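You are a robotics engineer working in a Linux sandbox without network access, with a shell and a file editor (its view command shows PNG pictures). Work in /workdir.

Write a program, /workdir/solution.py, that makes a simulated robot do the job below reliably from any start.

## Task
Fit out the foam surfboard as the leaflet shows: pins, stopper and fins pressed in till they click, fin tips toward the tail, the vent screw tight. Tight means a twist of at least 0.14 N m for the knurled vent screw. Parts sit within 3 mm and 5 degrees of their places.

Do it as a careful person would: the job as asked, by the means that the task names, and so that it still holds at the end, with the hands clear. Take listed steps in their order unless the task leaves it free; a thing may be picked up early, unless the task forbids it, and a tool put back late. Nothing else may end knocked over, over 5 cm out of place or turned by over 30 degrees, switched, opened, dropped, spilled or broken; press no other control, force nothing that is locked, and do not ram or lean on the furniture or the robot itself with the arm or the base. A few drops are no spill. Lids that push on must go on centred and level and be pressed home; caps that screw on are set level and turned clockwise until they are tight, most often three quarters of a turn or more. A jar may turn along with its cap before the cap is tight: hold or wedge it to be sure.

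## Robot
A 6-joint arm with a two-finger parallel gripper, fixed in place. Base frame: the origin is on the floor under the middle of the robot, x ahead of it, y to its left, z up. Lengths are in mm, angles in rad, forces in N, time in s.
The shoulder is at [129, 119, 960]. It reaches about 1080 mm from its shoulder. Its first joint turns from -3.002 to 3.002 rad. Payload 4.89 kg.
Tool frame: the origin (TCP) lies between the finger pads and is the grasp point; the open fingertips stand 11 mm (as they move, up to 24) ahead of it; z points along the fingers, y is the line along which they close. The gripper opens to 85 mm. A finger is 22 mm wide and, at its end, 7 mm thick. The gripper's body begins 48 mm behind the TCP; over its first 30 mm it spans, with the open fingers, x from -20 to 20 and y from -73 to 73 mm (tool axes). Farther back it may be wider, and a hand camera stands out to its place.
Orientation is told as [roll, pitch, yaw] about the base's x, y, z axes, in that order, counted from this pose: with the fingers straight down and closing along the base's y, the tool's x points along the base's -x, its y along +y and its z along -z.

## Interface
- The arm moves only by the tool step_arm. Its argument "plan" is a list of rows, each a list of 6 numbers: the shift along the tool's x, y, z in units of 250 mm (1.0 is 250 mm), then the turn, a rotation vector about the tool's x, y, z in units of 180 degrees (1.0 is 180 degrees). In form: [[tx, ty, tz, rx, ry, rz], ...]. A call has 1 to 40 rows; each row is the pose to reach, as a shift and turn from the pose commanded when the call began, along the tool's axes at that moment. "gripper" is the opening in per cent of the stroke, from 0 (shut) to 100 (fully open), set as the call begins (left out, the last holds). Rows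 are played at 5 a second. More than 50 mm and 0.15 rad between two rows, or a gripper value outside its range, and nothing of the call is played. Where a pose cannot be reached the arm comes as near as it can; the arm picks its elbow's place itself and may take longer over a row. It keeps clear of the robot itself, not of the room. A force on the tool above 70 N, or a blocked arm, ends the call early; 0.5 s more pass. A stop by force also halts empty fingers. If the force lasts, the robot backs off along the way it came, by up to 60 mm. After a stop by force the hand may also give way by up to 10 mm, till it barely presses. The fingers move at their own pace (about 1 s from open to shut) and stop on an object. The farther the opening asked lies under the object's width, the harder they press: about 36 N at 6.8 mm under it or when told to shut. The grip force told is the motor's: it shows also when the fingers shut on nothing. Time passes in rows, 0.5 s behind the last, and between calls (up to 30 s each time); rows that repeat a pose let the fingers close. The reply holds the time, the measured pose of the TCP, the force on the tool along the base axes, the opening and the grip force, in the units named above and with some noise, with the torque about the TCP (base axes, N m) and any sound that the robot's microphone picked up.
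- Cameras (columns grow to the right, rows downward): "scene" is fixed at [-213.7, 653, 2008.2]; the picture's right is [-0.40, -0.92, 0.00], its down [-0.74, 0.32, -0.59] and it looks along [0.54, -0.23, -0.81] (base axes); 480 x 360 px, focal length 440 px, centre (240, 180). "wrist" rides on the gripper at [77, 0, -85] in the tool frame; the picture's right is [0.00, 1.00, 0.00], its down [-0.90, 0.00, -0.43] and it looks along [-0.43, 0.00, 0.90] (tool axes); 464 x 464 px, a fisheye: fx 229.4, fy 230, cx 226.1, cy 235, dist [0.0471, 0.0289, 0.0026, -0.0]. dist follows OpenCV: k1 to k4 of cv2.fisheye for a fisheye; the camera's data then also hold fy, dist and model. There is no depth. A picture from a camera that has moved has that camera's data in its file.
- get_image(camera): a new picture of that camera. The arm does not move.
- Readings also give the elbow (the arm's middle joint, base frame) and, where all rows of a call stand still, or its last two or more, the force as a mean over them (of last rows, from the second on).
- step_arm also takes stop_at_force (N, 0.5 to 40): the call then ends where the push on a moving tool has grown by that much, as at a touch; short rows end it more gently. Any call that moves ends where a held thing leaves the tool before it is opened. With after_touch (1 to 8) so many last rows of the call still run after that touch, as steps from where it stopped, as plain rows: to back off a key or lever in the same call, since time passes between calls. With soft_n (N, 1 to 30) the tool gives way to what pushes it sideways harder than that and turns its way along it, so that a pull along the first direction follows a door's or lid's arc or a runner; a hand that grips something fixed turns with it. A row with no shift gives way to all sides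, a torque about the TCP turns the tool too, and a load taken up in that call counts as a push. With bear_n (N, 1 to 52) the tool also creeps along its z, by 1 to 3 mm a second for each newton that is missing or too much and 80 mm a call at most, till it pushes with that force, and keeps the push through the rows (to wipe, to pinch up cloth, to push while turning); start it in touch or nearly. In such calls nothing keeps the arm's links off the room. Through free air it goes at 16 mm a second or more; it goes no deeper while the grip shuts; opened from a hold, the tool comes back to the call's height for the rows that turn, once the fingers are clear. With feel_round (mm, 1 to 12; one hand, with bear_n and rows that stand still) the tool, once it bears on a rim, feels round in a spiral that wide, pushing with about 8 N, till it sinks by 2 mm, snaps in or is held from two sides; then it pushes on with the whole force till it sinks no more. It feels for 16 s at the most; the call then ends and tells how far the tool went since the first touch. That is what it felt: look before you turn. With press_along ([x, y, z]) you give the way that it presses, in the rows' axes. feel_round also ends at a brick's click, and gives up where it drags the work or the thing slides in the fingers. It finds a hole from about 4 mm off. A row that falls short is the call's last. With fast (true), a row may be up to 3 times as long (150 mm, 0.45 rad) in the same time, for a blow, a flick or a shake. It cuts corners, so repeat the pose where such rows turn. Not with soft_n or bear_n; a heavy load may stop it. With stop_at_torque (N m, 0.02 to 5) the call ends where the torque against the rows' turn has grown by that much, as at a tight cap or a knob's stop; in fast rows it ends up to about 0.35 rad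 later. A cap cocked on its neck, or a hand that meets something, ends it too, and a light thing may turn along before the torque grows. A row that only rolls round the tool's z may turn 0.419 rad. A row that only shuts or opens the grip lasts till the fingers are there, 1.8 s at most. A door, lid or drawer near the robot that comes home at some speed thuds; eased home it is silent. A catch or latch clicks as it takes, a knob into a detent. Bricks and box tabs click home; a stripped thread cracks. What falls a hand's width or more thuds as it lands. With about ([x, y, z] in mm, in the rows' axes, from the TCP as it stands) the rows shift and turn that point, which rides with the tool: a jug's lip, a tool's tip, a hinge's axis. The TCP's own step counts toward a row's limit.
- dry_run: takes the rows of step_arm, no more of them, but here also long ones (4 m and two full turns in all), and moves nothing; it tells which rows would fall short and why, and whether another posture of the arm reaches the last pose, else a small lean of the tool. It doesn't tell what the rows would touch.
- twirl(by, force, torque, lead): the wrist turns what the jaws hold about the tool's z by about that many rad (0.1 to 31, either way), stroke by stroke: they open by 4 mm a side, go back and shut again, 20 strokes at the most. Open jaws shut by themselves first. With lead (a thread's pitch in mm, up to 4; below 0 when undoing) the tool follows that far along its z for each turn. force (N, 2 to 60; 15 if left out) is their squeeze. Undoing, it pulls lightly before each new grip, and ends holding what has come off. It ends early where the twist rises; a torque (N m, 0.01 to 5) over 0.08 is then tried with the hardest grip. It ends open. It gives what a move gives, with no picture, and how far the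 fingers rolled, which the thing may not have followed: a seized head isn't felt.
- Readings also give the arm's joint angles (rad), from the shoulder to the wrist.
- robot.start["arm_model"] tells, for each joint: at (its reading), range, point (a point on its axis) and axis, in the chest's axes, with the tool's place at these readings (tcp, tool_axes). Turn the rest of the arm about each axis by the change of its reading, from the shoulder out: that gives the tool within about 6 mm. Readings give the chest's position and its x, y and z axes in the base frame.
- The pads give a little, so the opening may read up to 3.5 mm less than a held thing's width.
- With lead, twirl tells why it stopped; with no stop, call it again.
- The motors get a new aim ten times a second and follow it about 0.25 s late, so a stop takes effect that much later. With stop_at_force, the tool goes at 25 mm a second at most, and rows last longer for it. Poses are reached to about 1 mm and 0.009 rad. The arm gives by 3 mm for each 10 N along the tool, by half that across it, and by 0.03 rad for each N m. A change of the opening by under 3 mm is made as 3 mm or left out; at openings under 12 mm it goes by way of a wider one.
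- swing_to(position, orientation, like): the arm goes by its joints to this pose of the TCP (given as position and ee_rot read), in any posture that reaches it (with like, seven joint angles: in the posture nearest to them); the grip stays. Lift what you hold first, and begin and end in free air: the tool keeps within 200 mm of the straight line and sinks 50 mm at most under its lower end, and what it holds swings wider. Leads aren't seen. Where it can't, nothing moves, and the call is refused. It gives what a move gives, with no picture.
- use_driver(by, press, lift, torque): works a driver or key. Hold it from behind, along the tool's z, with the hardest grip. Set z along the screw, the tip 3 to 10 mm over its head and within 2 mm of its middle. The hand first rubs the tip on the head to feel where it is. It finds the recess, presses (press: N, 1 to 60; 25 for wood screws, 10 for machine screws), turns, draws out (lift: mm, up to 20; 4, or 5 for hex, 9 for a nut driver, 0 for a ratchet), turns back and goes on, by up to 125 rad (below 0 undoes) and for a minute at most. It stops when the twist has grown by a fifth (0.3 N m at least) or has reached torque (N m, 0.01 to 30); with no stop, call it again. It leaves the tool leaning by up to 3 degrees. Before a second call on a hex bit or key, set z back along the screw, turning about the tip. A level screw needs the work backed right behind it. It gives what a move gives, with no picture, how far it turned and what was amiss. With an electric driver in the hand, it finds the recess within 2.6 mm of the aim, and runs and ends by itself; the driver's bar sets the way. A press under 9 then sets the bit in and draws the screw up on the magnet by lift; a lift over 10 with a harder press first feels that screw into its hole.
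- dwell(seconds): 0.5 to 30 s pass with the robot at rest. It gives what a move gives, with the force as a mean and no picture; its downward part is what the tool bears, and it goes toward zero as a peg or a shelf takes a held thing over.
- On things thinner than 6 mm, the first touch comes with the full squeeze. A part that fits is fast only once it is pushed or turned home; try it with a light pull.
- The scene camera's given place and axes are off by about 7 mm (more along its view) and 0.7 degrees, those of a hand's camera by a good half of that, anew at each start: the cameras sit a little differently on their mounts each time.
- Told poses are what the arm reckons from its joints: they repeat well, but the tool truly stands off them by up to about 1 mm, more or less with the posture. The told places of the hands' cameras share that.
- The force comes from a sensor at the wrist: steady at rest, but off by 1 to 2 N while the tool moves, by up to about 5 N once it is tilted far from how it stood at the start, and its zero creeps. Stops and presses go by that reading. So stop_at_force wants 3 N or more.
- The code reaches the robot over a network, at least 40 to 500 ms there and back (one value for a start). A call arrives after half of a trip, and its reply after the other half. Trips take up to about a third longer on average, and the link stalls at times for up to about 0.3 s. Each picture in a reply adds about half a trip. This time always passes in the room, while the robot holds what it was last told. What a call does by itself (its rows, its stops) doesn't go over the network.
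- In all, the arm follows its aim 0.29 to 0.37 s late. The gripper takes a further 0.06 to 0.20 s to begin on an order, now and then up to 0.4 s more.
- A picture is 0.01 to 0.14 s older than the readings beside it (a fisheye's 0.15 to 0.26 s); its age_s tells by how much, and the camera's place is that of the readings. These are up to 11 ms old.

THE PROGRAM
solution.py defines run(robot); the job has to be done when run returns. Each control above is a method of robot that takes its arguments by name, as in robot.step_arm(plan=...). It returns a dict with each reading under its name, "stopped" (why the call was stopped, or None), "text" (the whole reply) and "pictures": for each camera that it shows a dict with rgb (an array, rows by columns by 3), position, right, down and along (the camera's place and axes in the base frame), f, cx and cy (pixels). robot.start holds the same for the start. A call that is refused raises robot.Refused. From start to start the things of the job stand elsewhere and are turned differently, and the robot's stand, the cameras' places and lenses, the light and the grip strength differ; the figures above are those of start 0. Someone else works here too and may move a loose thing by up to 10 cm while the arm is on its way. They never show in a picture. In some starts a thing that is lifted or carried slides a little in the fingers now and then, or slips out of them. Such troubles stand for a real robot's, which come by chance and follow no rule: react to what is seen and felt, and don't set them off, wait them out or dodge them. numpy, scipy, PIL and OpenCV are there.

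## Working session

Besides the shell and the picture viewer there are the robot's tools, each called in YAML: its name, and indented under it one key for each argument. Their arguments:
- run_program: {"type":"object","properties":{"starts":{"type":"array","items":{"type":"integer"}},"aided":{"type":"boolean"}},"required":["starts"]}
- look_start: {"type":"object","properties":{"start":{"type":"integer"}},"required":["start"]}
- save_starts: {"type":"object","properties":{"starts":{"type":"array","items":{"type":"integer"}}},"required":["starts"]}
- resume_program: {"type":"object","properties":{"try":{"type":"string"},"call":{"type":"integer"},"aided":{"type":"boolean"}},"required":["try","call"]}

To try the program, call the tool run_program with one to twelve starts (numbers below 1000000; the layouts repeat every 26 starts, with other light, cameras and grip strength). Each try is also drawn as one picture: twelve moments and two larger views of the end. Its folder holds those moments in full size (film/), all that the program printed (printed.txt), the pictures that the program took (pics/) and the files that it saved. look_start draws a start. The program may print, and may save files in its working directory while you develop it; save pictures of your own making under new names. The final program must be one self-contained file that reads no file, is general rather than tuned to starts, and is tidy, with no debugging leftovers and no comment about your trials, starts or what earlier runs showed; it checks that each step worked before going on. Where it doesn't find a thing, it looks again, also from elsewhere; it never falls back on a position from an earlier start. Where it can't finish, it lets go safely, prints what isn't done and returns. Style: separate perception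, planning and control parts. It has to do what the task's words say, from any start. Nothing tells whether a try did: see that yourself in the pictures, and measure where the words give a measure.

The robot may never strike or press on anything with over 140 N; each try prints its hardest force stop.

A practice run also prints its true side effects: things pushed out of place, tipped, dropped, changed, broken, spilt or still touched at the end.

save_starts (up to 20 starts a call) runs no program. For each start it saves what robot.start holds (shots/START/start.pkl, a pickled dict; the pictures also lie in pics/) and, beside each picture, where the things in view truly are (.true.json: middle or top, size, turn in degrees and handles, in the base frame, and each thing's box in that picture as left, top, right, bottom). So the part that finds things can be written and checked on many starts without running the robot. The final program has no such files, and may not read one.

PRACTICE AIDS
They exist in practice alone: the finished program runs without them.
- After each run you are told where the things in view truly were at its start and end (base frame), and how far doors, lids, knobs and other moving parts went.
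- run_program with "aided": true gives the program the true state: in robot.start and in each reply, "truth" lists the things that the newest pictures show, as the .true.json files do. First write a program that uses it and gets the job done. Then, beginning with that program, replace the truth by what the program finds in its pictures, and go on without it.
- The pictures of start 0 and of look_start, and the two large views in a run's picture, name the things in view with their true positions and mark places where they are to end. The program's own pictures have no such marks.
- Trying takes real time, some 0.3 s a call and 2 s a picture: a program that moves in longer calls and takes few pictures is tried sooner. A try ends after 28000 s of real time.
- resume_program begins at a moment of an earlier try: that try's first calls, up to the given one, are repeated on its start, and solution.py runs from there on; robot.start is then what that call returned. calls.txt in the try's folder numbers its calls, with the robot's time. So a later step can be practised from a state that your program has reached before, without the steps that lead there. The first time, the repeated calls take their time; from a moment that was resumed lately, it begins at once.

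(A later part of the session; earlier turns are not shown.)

run_program:
  starts: [216,217,218,219,220,221,222,223,224,225,321,326]
  aided: false

```text
start 216: the program ran to its end; ended at 923 s after 565 calls; force stops 0; side effects: none; picture: runs/046_start216/film.png
truly, at the start (base frame, mm): fin box middle [416.0, 522.0, 752.0], turned -37.0 degrees; fin box middle [330.0, 580.0, 752.0], turned -56.0 degrees; fin box middle [274.0, 642.0, 752.0], turned -43.0 degrees; push pin middle [732.0, 174.0, 765.0], turned -45.0 degrees; push pin middle [775.0, 132.0, 765.0], turned -45.0 degrees; push pin middle [768.0, 210.0, 765.0], turned -45.0 degrees; push pin middle [810.0, 167.0, 765.0], turned -45.0 degrees; push pin middle [803.0, 245.0, 765.0], turned -45.0 degrees; push pin middle [846.0, 203.0, 765.0], turned -45.0 degrees; knurled vent screw middle [842.0, 284.0, 769.0], turned -45.0 degrees; leash stopper middle [884.0, 241.0, 768.0], turned -45.0 degrees; centre fin middle [403.0, 757.0, 810.0], turned -45.0 degrees; side fin middle [446.0, 715.0, 805.0], turned -45.0 degrees; side fin middle [488.0, 673.0, 805.0], turned -45.0 degrees
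truly, at the end (base frame, mm): fin box middle [752.0, 395.0, 826.0], turned -45.0 degrees; fin box middle [580.0, 397.0, 826.0], turned -45.0 degrees; fin box middle [579.0, 568.0, 826.0], turned -45.0 degrees; push pin middle [535.0, 352.0, 835.0], turned -45.0 degrees; push pin middle [797.0, 441.0, 835.0], turned -45.0 degrees; push pin middle [534.0, 523.0, 835.0], turned -45.0 degrees; push pin middle [706.0, 350.0, 835.0], turned -44.0 degrees; push pin middle [626.0, 442.0, 835.0], turned -44.0 degrees; push pin middle [624.0, 613.0, 835.0], turned -45.0 degrees; knurled vent screw middle [690.0, 507.0, 831.0], turned -42.0 degrees; leash stopper middle [609.0, 312.0, 830.0], turned -45.0 degrees; centre fin middle [573.0, 390.0, 886.0], turned -45.0 degrees; side fin middle [572.0, 561.0, 881.0], turned -45.0 degrees; side fin middle [744.0, 388.0, 881.0], turned -45.0 degrees
The board is fitted out.

start 217: the program ran to its end; ended at 992 s after 591 calls; force stops 0; side effects: none; picture: runs/046_start217/film.png
truly, at the start (base frame, mm): fin box middle [401.0, 540.0, 752.0], turned -48.0 degrees; fin box middle [339.0, 588.0, 752.0], turned -55.0 degrees; fin box middle [274.0, 643.0, 752.0], turned -29.0 degrees; push pin middle [732.0, 174.0, 765.0], turned -45.0 degrees; push pin middle [775.0, 132.0, 765.0], turned -45.0 degrees; push pin middle [768.0, 210.0, 765.0], turned -45.0 degrees; push pin middle [810.0, 167.0, 765.0], turned -45.0 degrees; push pin middle [803.0, 245.0, 765.0], turned -45.0 degrees; push pin middle [846.0, 203.0, 765.0], turned -45.0 degrees; knurled vent screw middle [842.0, 284.0, 769.0], turned -45.0 degrees; leash stopper middle [884.0, 241.0, 768.0], turned -45.0 degrees; centre fin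 middle [403.0, 757.0, 810.0], turned -45.0 degrees; side fin middle [446.0, 715.0, 805.0], turned -45.0 degrees; side fin middle [488.0, 673.0, 805.0], turned -45.0 degrees
truly, at the end (base frame, mm): fin box middle [580.0, 397.0, 826.0], turned -45.0 degrees; fin box middle [579.0, 568.0, 826.0], turned -45.0 degrees; fin box middle [751.0, 396.0, 826.0], turned -45.0 degrees; push pin middle [535.0, 352.0, 835.0], turned -45.0 degrees; push pin middle [797.0, 441.0, 835.0], turned -69.0 degrees; push pin middle [534.0, 523.0, 835.0], turned -39.0 degrees; push pin middle [706.0, 350.0, 835.0], turned -45.0 degrees; push pin middle [626.0, 442.0, 835.0], turned -45.0 degrees; push pin middle [624.0, 613.0, 835.0], turned -45.0 degrees; knurled vent screw middle [690.0, 507.0, 831.0], turned -44.0 degrees; leash stopper middle [609.0, 312.0, 830.0], turned -45.0 degrees; centre fin middle [573.0, 390.0, 886.0], turned -45.0 degrees; side fin middle [572.0, 561.0, 881.0], turned -45.0 degrees; side fin middle [744.0, 389.0, 881.0], turned -45.0 degrees
centre fin box: the part slipped out of the fingers
The board is fitted out.

start 218: the program ran to its end; ended at 1117 s after 572 calls; force stops 0; side effects: none; picture: runs/046_start218/film.png
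truly, at the start (base frame, mm): fin box middle [639.0, 72.0, 752.0], turned -96.0 degrees; fin box middle [562.0, 152.0, 752.0], turned -93.0 degrees; fin box middle [560.0, 290.0, 752.0], turned -99.0 degrees; push pin middle [541.0, -395.0, 765.0], turned -90.0 degrees; push pin middle [541.0, -455.0, 765.0], turned -90.0 degrees; push pin middle [591.0, -395.0, 765.0], turned -90.0 degrees; push pin middle [591.0, -455.0, 765.0], turned -90.0 degrees; push pin middle [641.0, -395.0, 765.0], turned -90.0 degrees; push pin middle [641.0, -455.0, 765.0], turned -90.0 degrees; knurled vent screw middle [696.0, -395.0, 769.0], turned -90.0 degrees; leash stopper middle [696.0, -455.0, 768.0], turned -90.0 degrees; centre fin middle [721.0, 250.0, 810.0], turned -90.0 degrees; side fin middle [721.0, 190.0, 805.0], turned -90.0 degrees; side fin middle [721.0, 130.0, 805.0], turned -90.0 degrees
truly, at the end (base frame, mm): fin box middle [711.0, -252.0, 826.0], turned -90.0 degrees; fin box middle [591.0, -130.0, 826.0], turned -90.0 degrees; fin box middle [711.0, -8.0, 826.0], turned -90.0 degrees; push pin middle [527.0, -130.0, 835.0], turned -90.0 degrees; push pin middle [775.0, -252.0, 835.0], turned -90.0 degrees; push pin middle [647.0, -8.0, 835.0], turned -90.0 degrees; push pin middle [647.0, -252.0, 835.0], turned -90.0 degrees; push pin middle [655.0, -130.0, 835.0], turned -90.0 degrees; push pin middle [775.0, -8.0, 835.0], turned -90.0 degrees; knurled vent screw middle [746.0, -130.0, 831.0], turned -87.0 degrees; leash stopper middle [551.0, -210.0, 830.0], turned -90.0 degrees; centre fin middle [581.0, -130.0, 886.0], turned -90.0 degrees; side fin middle [701.0, -8.0, 881.0], turned -90.0 degrees; side fin middle [701.0, -252.0, 881.0], turned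 -90.0 degrees
The board is fitted out.

start 219: the program ran to its end; ended at 1140 s after 631 calls; force stops 0; side effects: none; picture: runs/046_start219/film.png
truly, at the start (base frame, mm): fin box middle [675.0, 55.0, 752.0], turned -88.0 degrees; fin box middle [650.0, 132.0, 752.0], turned -79.0 degrees; fin box middle [644.0, 232.0, 752.0], turned -88.0 degrees; push pin middle [641.0, -395.0, 765.0], turned -90.0 degrees; push pin middle [641.0, -455.0, 765.0], turned -90.0 degrees; push pin middle [691.0, -395.0, 765.0], turned -90.0 degrees; push pin middle [691.0, -455.0, 765.0], turned -90.0 degrees; push pin middle [741.0, -395.0, 765.0], turned -90.0 degrees; push pin middle [741.0, -455.0, 765.0], turned -90.0 degrees; knurled vent screw middle [796.0, -395.0, 769.0], turned -90.0 degrees; leash stopper middle [796.0, -455.0, 768.0], turned -90.0 degrees; centre fin middle [821.0, 250.0, 810.0], turned -90.0 degrees; side fin middle [821.0, 190.0, 805.0], turned -90.0 degrees; side fin middle [821.0, 130.0, 805.0], turned -90.0 degrees
truly, at the end (base frame, mm): fin box middle [811.0, -252.0, 826.0], turned -90.0 degrees; fin box middle [691.0, -130.0, 826.0], turned -90.0 degrees; fin box middle [811.0, -8.0, 826.0], turned -90.0 degrees; push pin middle [627.0, -130.0, 835.0], turned -90.0 degrees; push pin middle [875.0, -252.0, 835.0], turned -106.0 degrees; push pin middle [747.0, -8.0, 835.0], turned -89.0 degrees; push pin middle [747.0, -252.0, 835.0], turned -90.0 degrees; push pin middle [755.0, -130.0, 835.0], turned -90.0 degrees; push pin middle [875.0, -8.0, 835.0], turned -132.0 degrees; knurled vent screw middle [846.0, -130.0, 831.0], turned -89.0 degrees; leash stopper middle [651.0, -210.0, 830.0], turned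 -91.0 degrees; centre fin middle [681.0, -130.0, 886.0], turned -90.0 degrees; side fin middle [801.0, -8.0, 881.0], turned -90.0 degrees; side fin middle [801.0, -252.0, 881.0], turned -90.0 degrees
left front pin: the part slipped out of the fingers
The board is fitted out.

start 220: the program ran to its end; ended at 944 s after 546 calls; force stops 0; side effects: none; picture: runs/046_start220/film.png
truly, at the start (base frame, mm): fin box middle [386.0, 554.0, 752.0], turned -45.0 degrees; fin box middle [331.0, 597.0, 752.0], turned -44.0 degrees; fin box middle [280.0, 637.0, 752.0], turned -45.0 degrees; push pin middle [732.0, 174.0, 765.0], turned -45.0 degrees; push pin middle [775.0, 132.0, 765.0], turned -45.0 degrees; push pin middle [768.0, 210.0, 765.0], turned -45.0 degrees; push pin middle [810.0, 167.0, 765.0], turned -45.0 degrees; push pin middle [803.0, 245.0, 765.0], turned -45.0 degrees; knurled vent screw middle [842.0, 284.0, 769.0], turned -45.0 degrees; leash stopper middle [884.0, 241.0, 768.0], turned -45.0 degrees; centre fin middle [403.0, 757.0, 810.0], turned -45.0 degrees; side fin middle [446.0, 715.0, 805.0], turned -45.0 degrees; side fin middle [488.0, 673.0, 805.0], turned -45.0 degrees
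truly, at the end (base frame, mm): fin box middle [580.0, 397.0, 826.0], turned -45.0 degrees; fin box middle [579.0, 568.0, 826.0], turned -45.0 degrees; fin box middle [751.0, 396.0, 826.0], turned -45.0 degrees; push pin middle [535.0, 352.0, 835.0], turned -45.0 degrees; push pin middle [797.0, 441.0, 835.0], turned -45.0 degrees; push pin middle [534.0, 523.0, 835.0], turned -45.0 degrees; push pin middle [706.0, 350.0, 835.0], turned -44.0 degrees; push pin middle [626.0, 442.0, 835.0], turned -44.0 degrees; push pin middle [624.0, 613.0, 835.0], turned -45.0 degrees; knurled vent screw middle [690.0, 507.0, 831.0], turned -43.0 degrees; leash stopper middle [609.0, 312.0, 830.0], turned -45.0 degrees; centre fin middle [573.0, 390.0, 886.0], turned -45.0 degrees; side fin middle [572.0, 561.0, 881.0], turned -45.0 degrees; side fin middle [744.0, 388.0, 881.0], turned -45.0 degrees
The board is fitted out.

start 221: the program ran to its end; ended at 911 s after 550 calls; force stops 0; side effects: none; picture: runs/046_start221/film.png
truly, at the start (base frame, mm): fin box middle [385.0, 540.0, 752.0], turned -39.0 degrees; fin box middle [343.0, 598.0, 752.0], turned -45.0 degrees; fin box middle [292.0, 632.0, 752.0], turned -43.0 degrees; push pin middle [732.0, 174.0, 765.0], turned -45.0 degrees; push pin middle [775.0, 132.0, 765.0], turned -45.0 degrees; push pin middle [768.0, 210.0, 765.0], turned -45.0 degrees; push pin middle [810.0, 167.0, 765.0], turned -45.0 degrees; push pin middle [803.0, 245.0, 765.0], turned -45.0 degrees; push pin middle [846.0, 203.0, 765.0], turned -45.0 degrees; knurled vent screw middle [842.0, 284.0, 769.0], turned -45.0 degrees; leash stopper middle [884.0, 241.0, 768.0], turned -45.0 degrees; centre fin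 middle [403.0, 757.0, 810.0], turned -45.0 degrees; side fin middle [446.0, 715.0, 805.0], turned -45.0 degrees; side fin middle [488.0, 673.0, 805.0], turned -45.0 degrees
truly, at the end (base frame, mm): fin box middle [580.0, 397.0, 826.0], turned -45.0 degrees; fin box middle [579.0, 568.0, 826.0], turned -45.0 degrees; fin box middle [752.0, 396.0, 826.0], turned -45.0 degrees; push pin middle [535.0, 352.0, 835.0], turned -45.0 degrees; push pin middle [797.0, 441.0, 835.0], turned -45.0 degrees; push pin middle [534.0, 523.0, 835.0], turned -23.0 degrees; push pin middle [706.0, 350.0, 835.0], turned -45.0 degrees; push pin middle [626.0, 442.0, 835.0], turned -33.0 degrees; push pin middle [624.0, 613.0, 835.0], turned -45.0 degrees; knurled vent screw middle [690.0, 507.0, 831.0], turned -46.0 degrees; leash stopper middle [609.0, 312.0, 830.0], turned -45.0 degrees; centre fin middle [573.0, 390.0, 886.0], turned -45.0 degrees; side fin middle [572.0, 561.0, 881.0], turned -45.0 degrees; side fin middle [744.0, 389.0, 881.0], turned -45.0 degrees
The board is fitted out.

start 222: the program ran to its end; ended at 991 s after 568 calls; force stops 0; side effects: none; picture: runs/046_start222/film.png
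truly, at the start (base frame, mm): fin box middle [582.0, -474.0, 752.0], turned -147.0 degrees; fin box middle [576.0, -345.0, 752.0], turned -145.0 degrees; fin box middle [658.0, -259.0, 752.0], turned -117.0 degrees; push pin middle [174.0, -733.0, 765.0], turned -135.0 degrees; push pin middle [132.0, -775.0, 765.0], turned -135.0 degrees; push pin middle [209.0, -768.0, 765.0], turned -135.0 degrees; push pin middle [167.0, -810.0, 765.0], turned -135.0 degrees; push pin middle [245.0, -803.0, 765.0], turned -135.0 degrees; push pin middle [202.0, -846.0, 765.0], turned -135.0 degrees; knurled vent screw middle [284.0, -842.0, 769.0], turned -135.0 degrees; leash stopper middle [241.0, -885.0, 768.0], turned -135.0 degrees; centre fin middle [757.0, -404.0, 810.0], turned -135.0 degrees; side fin middle [715.0, -446.0, 805.0], turned -135.0 degrees; side fin middle [673.0, -488.0, 805.0], turned -135.0 degrees
truly, at the end (base frame, mm): fin box middle [396.0, -752.0, 826.0], turned -135.0 degrees; fin box middle [397.0, -581.0, 826.0], turned -135.0 degrees; fin box middle [568.0, -579.0, 826.0], turned -135.0 degrees; push pin middle [352.0, -535.0, 835.0], turned -135.0 degrees; push pin middle [441.0, -797.0, 835.0], turned -135.0 degrees; push pin middle [523.0, -534.0, 835.0], turned -135.0 degrees; push pin middle [350.0, -706.0, 835.0], turned -136.0 degrees; push pin middle [442.0, -626.0, 835.0], turned -157.0 degrees; push pin middle [613.0, -624.0, 835.0], turned -157.0 degrees; knurled vent screw middle [506.0, -690.0, 831.0], turned -134.0 degrees; leash stopper middle [312.0, -609.0, 830.0], turned -135.0 degrees; centre fin middle [390.0, -573.0, 886.0], turned -135.0 degrees; side fin middle [561.0, -572.0, 881.0], turned -135.0 degrees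; side fin middle [388.0, -745.0, 881.0], turned -135.0 degrees
The board is fitted out.

start 223: the program ran to its end; ended at 1163 s after 572 calls; force stops 0; side effects: none; picture: runs/046_start223/film.png
truly, at the start (base frame, mm): fin box middle [648.0, 58.0, 752.0], turned -87.0 degrees; fin box middle [646.0, 141.0, 752.0], turned -95.0 degrees; fin box middle [643.0, 268.0, 752.0], turned -94.0 degrees; push pin middle [641.0, -395.0, 765.0], turned -90.0 degrees; push pin middle [641.0, -455.0, 765.0], turned -90.0 degrees; push pin middle [691.0, -395.0, 765.0], turned -90.0 degrees; push pin middle [691.0, -455.0, 765.0], turned -90.0 degrees; push pin middle [741.0, -395.0, 765.0], turned -90.0 degrees; push pin middle [741.0, -455.0, 765.0], turned -90.0 degrees; knurled vent screw middle [796.0, -395.0, 769.0], turned -90.0 degrees; leash stopper middle [796.0, -455.0, 768.0], turned -90.0 degrees; centre fin middle [821.0, 250.0, 810.0], turned -90.0 degrees; side fin middle [821.0, 190.0, 805.0], turned -90.0 degrees; side fin middle [821.0, 130.0, 805.0], turned -90.0 degrees
truly, at the end (base frame, mm): fin box middle [811.0, -252.0, 826.0], turned -90.0 degrees; fin box middle [691.0, -130.0, 826.0], turned -90.0 degrees; fin box middle [811.0, -8.0, 826.0], turned -90.0 degrees; push pin middle [627.0, -130.0, 835.0], turned -90.0 degrees; push pin middle [875.0, -252.0, 835.0], turned -90.0 degrees; push pin middle [747.0, -8.0, 835.0], turned -90.0 degrees; push pin middle [747.0, -252.0, 835.0], turned -90.0 degrees; push pin middle [755.0, -130.0, 835.0], turned -90.0 degrees; push pin middle [875.0, -8.0, 835.0], turned -90.0 degrees; knurled vent screw middle [846.0, -130.0, 831.0], turned -89.0 degrees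; leash stopper middle [651.0, -210.0, 830.0], turned -90.0 degrees; centre fin middle [681.0, -130.0, 886.0], turned -90.0 degrees; side fin middle [801.0, -8.0, 881.0], turned -90.0 degrees; side fin middle [801.0, -252.0, 881.0], turned -90.0 degrees
The board is fitted out.

start 224: the program ran to its end; ended at 1168 s after 553 calls; force stops 0; side effects: none; picture: runs/046_start224/film.png
truly, at the start (base frame, mm): fin box middle [381.0, 552.0, 752.0], turned -51.0 degrees; fin box middle [334.0, 605.0, 752.0], turned -43.0 degrees; fin box middle [282.0, 644.0, 752.0], turned -50.0 degrees; push pin middle [810.0, 167.0, 765.0], turned -45.0 degrees; push pin middle [846.0, 202.0, 765.0], turned -45.0 degrees; knurled vent screw middle [842.0, 284.0, 769.0], turned -45.0 degrees; leash stopper middle [885.0, 241.0, 768.0], turned -45.0 degrees; centre fin middle [404.0, 757.0, 810.0], turned -45.0 degrees; side fin middle [446.0, 715.0, 805.0], turned -45.0 degrees; side fin middle [489.0, 672.0, 805.0], turned -45.0 degrees
truly, at the end (base frame, mm): fin box middle [581.0, 397.0, 826.0], turned -45.0 degrees; fin box middle [579.0, 568.0, 826.0], turned -45.0 degrees; fin box middle [752.0, 395.0, 826.0], turned -45.0 degrees; push pin middle [535.0, 351.0, 835.0], turned -45.0 degrees; push pin middle [797.0, 441.0, 835.0], turned -45.0 degrees; push pin middle [534.0, 523.0, 835.0], turned -45.0 degrees; push pin middle [706.0, 350.0, 835.0], turned -45.0 degrees; push pin middle [626.0, 442.0, 835.0], turned -45.0 degrees; push pin middle [624.0, 613.0, 835.0], turned -45.0 degrees; knurled vent screw middle [690.0, 506.0, 831.0], turned -45.0 degrees; leash stopper middle [609.0, 312.0, 830.0], turned -45.0 degrees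; centre fin middle [573.0, 390.0, 886.0], turned -45.0 degrees; side fin middle [572.0, 561.0, 881.0], turned -45.0 degrees; side fin middle [745.0, 388.0, 881.0], turned -45.0 degrees
The board is fitted out.

start 225: the program ran to its end; ended at 994 s after 598 calls; force stops 0; side effects: none; picture: runs/046_start225/film.png
truly, at the start (base frame, mm): fin box middle [515.0, -32.0, 752.0], turned -90.0 degrees; fin box middle [440.0, 69.0, 752.0], turned -90.0 degrees; fin box middle [455.0, 150.0, 752.0], turned -69.0 degrees; push pin middle [441.0, -495.0, 765.0], turned -90.0 degrees; push pin middle [441.0, -555.0, 765.0], turned -90.0 degrees; push pin middle [491.0, -495.0, 765.0], turned -90.0 degrees; push pin middle [491.0, -555.0, 765.0], turned -90.0 degrees; push pin middle [541.0, -495.0, 765.0], turned -90.0 degrees; push pin middle [541.0, -555.0, 765.0], turned -90.0 degrees; knurled vent screw middle [596.0, -495.0, 769.0], turned -90.0 degrees; leash stopper middle [596.0, -555.0, 768.0], turned -90.0 degrees; centre fin middle [621.0, 150.0, 810.0], turned -90.0 degrees; side fin middle [621.0, 90.0, 805.0], turned -90.0 degrees; side fin middle [621.0, 30.0, 805.0], turned -90.0 degrees
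truly, at the end (base frame, mm): fin box middle [611.0, -352.0, 826.0], turned -90.0 degrees; fin box middle [491.0, -230.0, 826.0], turned -90.0 degrees; fin box middle [611.0, -108.0, 826.0], turned -90.0 degrees; push pin middle [427.0, -230.0, 835.0], turned -90.0 degrees; push pin middle [675.0, -352.0, 835.0], turned -90.0 degrees; push pin middle [547.0, -108.0, 835.0], turned -90.0 degrees; push pin middle [547.0, -352.0, 835.0], turned -90.0 degrees; push pin middle [555.0, -230.0, 835.0], turned -90.0 degrees; push pin middle [675.0, -108.0, 835.0], turned -90.0 degrees; knurled vent screw middle [646.0, -230.0, 831.0], turned -90.0 degrees; leash stopper middle [451.0, -310.0, 830.0], turned -90.0 degrees; centre fin middle [481.0, -230.0, 886.0], turned -90.0 degrees; side fin middle [601.0, -108.0, 881.0], turned -91.0 degrees; side fin middle [601.0, -352.0, 881.0], turned -90.0 degrees
left fin box: the fin box was moved
The board is fitted out.

start 321: the program ran to its end; ended at 1240 s after 711 calls; force stops 0; side effects: none; picture: runs/046_start321/film.png
truly, at the start (base frame, mm): fin box middle [401.0, 540.0, 752.0], turned -48.0 degrees; fin box middle [340.0, 588.0, 752.0], turned -55.0 degrees; fin box middle [274.0, 643.0, 752.0], turned -29.0 degrees; push pin middle [733.0, 174.0, 765.0], turned -45.0 degrees; push pin middle [775.0, 132.0, 765.0], turned -45.0 degrees; knurled vent screw middle [842.0, 284.0, 769.0], turned -45.0 degrees; leash stopper middle [885.0, 241.0, 768.0], turned -45.0 degrees; centre fin middle [404.0, 757.0, 810.0], turned -45.0 degrees; side fin middle [446.0, 715.0, 805.0], turned -45.0 degrees; side fin middle [489.0, 672.0, 805.0], turned -45.0 degrees
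truly, at the end (base frame, mm): fin box middle [580.0, 396.0, 826.0], turned -45.0 degrees; fin box middle [579.0, 568.0, 826.0], turned -45.0 degrees; fin box middle [751.0, 395.0, 826.0], turned -45.0 degrees; push pin middle [535.0, 351.0, 835.0], turned -46.0 degrees; push pin middle [797.0, 441.0, 835.0], turned -45.0 degrees; push pin middle [534.0, 523.0, 835.0], turned -45.0 degrees; push pin middle [706.0, 350.0, 835.0], turned 105.0 degrees; push pin middle [626.0, 442.0, 836.0], turned -45.0 degrees; push pin middle [624.0, 613.0, 835.0], turned -45.0 degrees; knurled vent screw middle [690.0, 506.0, 831.0], turned -43.0 degrees; leash stopper middle [609.0, 312.0, 830.0], turned -45.0 degrees; centre fin middle [573.0, 390.0, 886.0], turned -45.0 degrees; side fin middle [572.0, 561.0, 881.0], turned -45.0 degrees; side fin middle [745.0, 388.0, 881.0], turned -45.0 degrees
left fin box: the part slipped out of the fingers
right fin box: the part slipped out of the fingers
right rear pin: the part slipped out of the fingers
The board is fitted out.

start 326: the program ran to its end; ended at 919 s after 569 calls; force stops 0; side effects: none; picture: runs/046_start326/film.png
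truly, at the start (base frame, mm): fin box middle [582.0, -474.0, 752.0], turned -147.0 degrees; fin box middle [576.0, -345.0, 752.0], turned -145.0 degrees; fin box middle [658.0, -259.0, 752.0], turned -117.0 degrees; push pin middle [174.0, -733.0, 765.0], turned -135.0 degrees; push pin middle [132.0, -775.0, 765.0], turned -135.0 degrees; push pin middle [209.0, -768.0, 765.0], turned -135.0 degrees; push pin middle [167.0, -810.0, 765.0], turned -135.0 degrees; push pin middle [245.0, -803.0, 765.0], turned -135.0 degrees; push pin middle [202.0, -846.0, 765.0], turned -135.0 degrees; knurled vent screw middle [284.0, -842.0, 769.0], turned -135.0 degrees; leash stopper middle [241.0, -885.0, 768.0], turned -135.0 degrees; centre fin middle [757.0, -404.0, 810.0], turned -135.0 degrees; side fin middle [715.0, -446.0, 805.0], turned -135.0 degrees; side fin middle [673.0, -488.0, 805.0], turned -135.0 degrees
truly, at the end (base frame, mm): fin box middle [395.0, -751.0, 826.0], turned -135.0 degrees; fin box middle [397.0, -580.0, 826.0], turned -135.0 degrees; fin box middle [568.0, -579.0, 826.0], turned -135.0 degrees; push pin middle [352.0, -535.0, 835.0], turned -135.0 degrees; push pin middle [441.0, -797.0, 835.0], turned -134.0 degrees; push pin middle [523.0, -534.0, 835.0], turned -107.0 degrees; push pin middle [350.0, -706.0, 835.0], turned -135.0 degrees; push pin middle [442.0, -626.0, 835.0], turned -135.0 degrees; push pin middle [613.0, -624.0, 835.0], turned -135.0 degrees; knurled vent screw middle [506.0, -690.0, 831.0], turned -133.0 degrees; leash stopper middle [312.0, -609.0, 830.0], turned -135.0 degrees; centre fin middle [390.0, -573.0, 886.0], turned -135.0 degrees; side fin middle [561.0, -572.0, 881.0], turned -135.0 degrees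; side fin middle [388.0, -744.0, 881.0], turned -135.0 degrees
The board is fitted out.
```

```bash
cd /workdir; awk '/> fill centre front pin$/{f=1} /> fill left rear pin$/{f=0} f' runs/046_start321/log.txt | grep -v "^look.*peek" | cut -c1-190 | tail -22; for r in runs/046_*; do echo -n "$(grep -c 'heard:.*\(snap\|click\)' $r/log.txt) "; done; echo; grep -n "heard" runs/046_start321/log.txt | sed 's/F \[.*heard/heard/' | cut -c1-140
```

```text
 #293 step_arm 5 {'stop_at_force': 6} t 411.8 p [  50.  -264.8  -28.3] F [0.2, 0.2, 0.9] T [-0.03, 0.03, 0.01] w 32.0 
 #294 step_arm 3 {'stop_at_force': 6} t 414.1 p [  50.1 -263.6  -36.6] F [0.9, 0.4, 1.1] T [-0.07, 0.12, 0.01] w 32.0 
 #295 step_arm 1 {'gripper': 0.0} t 415.8 p [  50.  -264.1  -36.6] F [1.5, -0.6, 1.1] T [-0.08, 0.05, 0.0] w 17.6 mean force: [1.28, -0.15, 1.06]
= take pin [50.0, -264.8, -62.5] h-0.0 lean0.0 true-est None
 #296 step_arm 7 {'stop_at_force': 15} t 418.1 p [  49.9 -264.2  -10.9] F [0.1, 0.3, 0.4] T [-0.05, 0.02, -0.01] w 17.6 
 #297 step_arm 4  t 419.7 p [  49.8 -264.2   70.2] F [0.2, 0.1, 0.4] T [-0.03, 0.02, -0.02] w 17.6 
 #298 step_arm 11  t 422.8 p [76.2  0.3 69.5] F [0.3, 0.0, 1.0] T [0.01, 0.05, 0.0] w 17.6 
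look 64 check_hold < g < bring < advance
= check_hold firm q0.86 [0.2, -0.1, -0.0] [-0.0, -0.1, -0.0] | loose q0.87 [0.5, -0.1, -0.5] [-0.3, -0.8, -0.0] | true-prior None
 #301 step_arm 2  t 425.6 p [63.5 -0.2 65.5] F [0.6, 0.5, 0.2] T [-0.08, 0.1, -0.01] w 17.6 
 #302 step_arm 2 {'stop_at_force': 4} t 426.8 p [63.9 -0.3 58.6] F [0.5, 0.1, 1.2] T [-0.02, 0.08, 0.0] w 17.6 
 #303 step_arm 4 {'stop_at_force': 4} t 428.7 p [63.9 -0.  46.2] F [1.0, 0.2, 1.5] T [-0.11, 0.05, 0.0] w 17.6 stopped in row 4: the force on the tool changed by as much as was asked; 
= touch_down [0.0, 0.0, 0.0] depth 7.7 true None
 #304 step_arm 13 {'bear_n': 24} t 432.2 p [64.2  0.1 32.3] F [-4.7, -2.8, 23.7] T [-0.13, 0.2, -0.02] w 17.9 mean force: [-2.61, -1.71, 16.87] | heard: snap
 #305 step_arm 1  t 433.2 p [64.2  0.1 32.3] F [-1.7, -1.2, 11.4] T [-0.1, 0.14, 0.01] w 17.9 
 #306 step_arm 1 {'gripper': 37.6} t 435.1 p [64.2  0.1 32.3] F [0.2, 0.4, 0.8] T [-0.06, 0.04, 0.01] w 32.3 mean force: [0.36, 0.34, 1.13]
 #307 step_arm 3 {'stop_at_force': 12} t 436.5 p [63.9  0.2 39.7] F [0.6, 0.6, 0.5] T [-0.1, 0.08, 0.0] w 32.3 
 #308 step_arm 13 {'stop_at_force': 12} t 440.0 p [63.9  0.4 89.5] F [0.2, 0.4, 0.4] T [-0.05, 0.03, 0.0] w 32.3 
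 #309 step_arm 1  t 441.0 p [63.9  0.5 94.6] F [0.6, 0.4, 0.6] T [-0.06, 0.1, -0.02] w 32.3 
 #310 step_arm 2  t 442.3 p [96.3 69.9 94.5] F [0.7, 0.0, 1.0] T [0.01, 0.11, 0.0] w 32.3 
 #313 step_arm 4  t 445.4 p [ 96.2 -70.3  94.1] F [0.2, 0.7, 0.9] T [-0.12, 0.03, -0.01] w 32.3 
= sits_right q0.89 [0.1, 0.3, 1.1] [-0.1, -0.0, -0.0] true None
10 10 10 10 10 10 10 10 10 10 10 10 
174: #189 step_arm 22  t 268.7 p [ -1.2 270.3  67.2] heard: thud | stopped in row 6: the held thing left the tool; the commanded pose is now
253: #269 step_arm 13 {'bear_n': 24} t 379.2 p [-64.    0.1  33.5] heard: snap
290: #304 step_arm 13 {'bear_n': 24} t 432.2 p [64.2  0.1 32.3] heard: snap
328: #340 step_arm 13 {'bear_n': 24} t 482.8 p [ 56.3 121.6  33. ] heard: snap
365: #375 step_arm 13 {'bear_n': 24} t 535.8 p [183.8 122.1  33.5] heard: snap
480: #489 step_arm 13 {'bear_n': 24} t 723.9 p [  56.9 -121.6   33.4] heard: snap
516: #524 step_arm 13 {'bear_n': 24} t 773.3 p [ 183.4 -122.3   33.4] heard: snap
591: #597 step_arm 13 {'bear_n': 24} t 1057.3 p [-39.5 -79.7  24.9] heard: snap
626: #630 step_arm 13 {'bear_n': 24} t 1110.8 p [ 120.2 -121.9   67. ] heard: snap
660: #663 step_arm 13 {'bear_n': 24} t 1166.3 p [119.6 121.7  72.4] heard: snap
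694: #696 step_arm 13 {'bear_n': 24} t 1220.5 p [ 0.4 -0.1 63.7] heard: snap
```

```bash
cd /workdir && grep "= sits_right" runs/046_start321/log.txt | cut -c1-70; awk '/> fill centre fin$/{f=1} f' runs/046_start321/log.txt | grep -v "^look.*peek" | cut -c1-170 | sed -n 18,32p; for r in runs/046_* runs/040_*; do grep "heard: snap" $r/log.txt | head -6 | sed 's/.* p \[\([^]]*\)\].*/\1/' | awk '{printf "%s ",$3}'; echo; done | head -22
```

```text
= sits_right q1.00 [0.1, 0.5, -1.5] [0.1, -0.0, 0.1] true None
= sits_right q1.00 [0.5, 0.4, -1.0] [0.1, -0.0, 0.1] true None
= sits_right q1.00 [0.4, 0.4, -0.8] [0.1, 0.0, 0.1] true None
= sits_right q0.85 [-0.1, 0.2, 0.5] [-0.0, -0.1, -0.0] true None
= sits_right q0.89 [0.1, 0.3, 1.1] [-0.1, -0.0, -0.0] true None
= sits_right q0.84 [0.1, 0.1, 0.4] [0.0, 0.0, -0.0] true None
= sits_right q0.88 [0.1, -0.0, 0.5] [0.0, 0.0, -0.0] true None
= sits_right q0.85 [-0.1, 0.2, 0.7] [-0.0, -0.0, -0.0] true None
= sits_right q0.89 [0.2, -0.1, 0.4] [0.1, 0.0, -0.0] true None
= sits_right q0.80 [0.1, 0.0, -0.8] [0.0, -0.0, -0.0] true None
= sits_right q0.80 [-0.1, 0.3, -0.7] [-0.1, -0.1, -0.0] true None
= sits_right q0.98 [0.1, -0.0, -0.6] [0.0, 0.1, -0.3] true None
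= sits_right q0.96 [0.1, -0.2, -0.4] [-0.1, 0.2, -0.1] true None
= sits_right q0.98 [-0.0, -0.1, -0.3] [0.1, 0.1, -0.1] true None
 #693 step_arm 2  t 1213.8 p [ 0.8  0.  91.8] F [-0.5, 0.6, 1.1] T [-0.11, -0.05, 0.0] w 6.4 
 #694 step_arm 3 {'stop_at_force': 4} t 1215.5 p [ 0.5  0.1 83.6] F [0.1, 0.8, 1.1] T [-0.14, 0.01, 0.01] w 6.4 
 #695 step_arm 4 {'stop_at_force': 4} t 1217.1 p [-0.3 -0.1 69.9] F [-0.2, 0.7, 1.1] T [-0.08, -0.07, 0.01] w 6.4 
= touch_down [0.0, 0.0, 0.0] depth 9.5 true None
 #696 step_arm 13 {'bear_n': 24} t 1220.5 p [ 0.4 -0.1 63.7] F [-3.1, -1.7, 24.2] T [-0.01, -0.06, 0.01] w 6.4 mean force: [-2.52, -0.64, 19.32] | heard: snap
 #697 step_arm 1  t 1221.6 p [ 0.5 -0.1 63.8] F [0.7, 0.6, 7.0] T [-0.03, -0.16, 0.0] w 6.4 
 #698 step_arm 1 {'gripper': 37.6} t 1223.4 p [ 0.5  0.  63.8] F [-0.4, 0.6, 1.1] T [-0.11, -0.05, 0.0] w 32.0 mean force: [-0.32, 0.57, 1.19]
 #699 step_arm 3 {'stop_at_force': 12} t 1224.9 p [ 0.3  0.1 72.3] F [-0.2, 0.7, 0.3] T [-0.13, -0.02, -0.01] w 32.0 
 #700 step_arm 13 {'stop_at_force': 12} t 1228.3 p [0.000e+00 1.000e-01 1.206e+02] F [-0.1, 0.9, 0.4] T [-0.15, -0.02, -0.02] w 32.0 
 #701 step_arm 1  t 1229.4 p [ -0.2   0.  143.7] F [-0.4, 0.7, 1.2] T [-0.12, -0.04, -0.02] w 32.0 
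 #702 step_arm 3  t 1230.8 p [ 32.   95.8 142.5] F [0.2, 1.1, 0.7] T [-0.15, 0.04, 0.0] w 32.0 
 #705 step_arm 5  t 1234.3 p [ 31.3 -95.2 142.6] F [0.1, 0.8, 1.1] T [-0.14, 0.02, 0.0] w 32.0 
= sits_right q0.98 [-0.0, -0.1, -0.3] [0.1, 0.1, -0.1] true None
 #708 step_arm 3  t 1237.4 p [ 31.3 -94.8 235.1] F [-0.5, 0.7, 0.3] T [-0.12, -0.05, -0.01] w 32.0 
 #709 step_arm 3  t 1238.8 p [ 77.    0.4 235.3] F [0.0, 0.8, 1.0] T [-0.14, 0.0, -0.01] w 32.0 
33.5 33.2 33.6 33.3 34. 33.2 
33. 33.7 36.5 33.5 33.6 33.3 
33.8 33.5 33.6 33.2 33.8 33.3 
33.1 33.6 32.6 33.2 33.4 34.7 
33.8 33.3 33.2 33.9 33.8 32.8 
32.8 35.4 32.3 33.2 33.8 32.8 
32.7 33.7 33.2 33.8 33.1 33.5 
33.6 33.7 32.8 33.3 33. 33.3 
33.8 33. 33.3 34.1 33.6 32.9 
33.2 33.2 33.4 33.4 32.9 33. 
33.5 32.3 33. 33.5 33.4 33.4 
33.1 33.3 34.8 32.7 33.4 33.6 
33.8 33.7 33.4 33.6 33.6 33.5 
33. 33. 33.7 32.7 33.5 34. 
33.7 33.5 33.9 32.9 33.2 33.6 

33.9 33.9 34. 33. 34.1 33.1 
32.5 33.9 33.6 34.1 33.7 33.2 
33.4 32.7 33.7 33.3 33. 32.9 
33.3 33.4 34. 33.5 33.5 33.2 
33.1 34.1 33.4 35.1 33.2 32.8 
34. 34.4 33. 33.4 34. 33.1 
```

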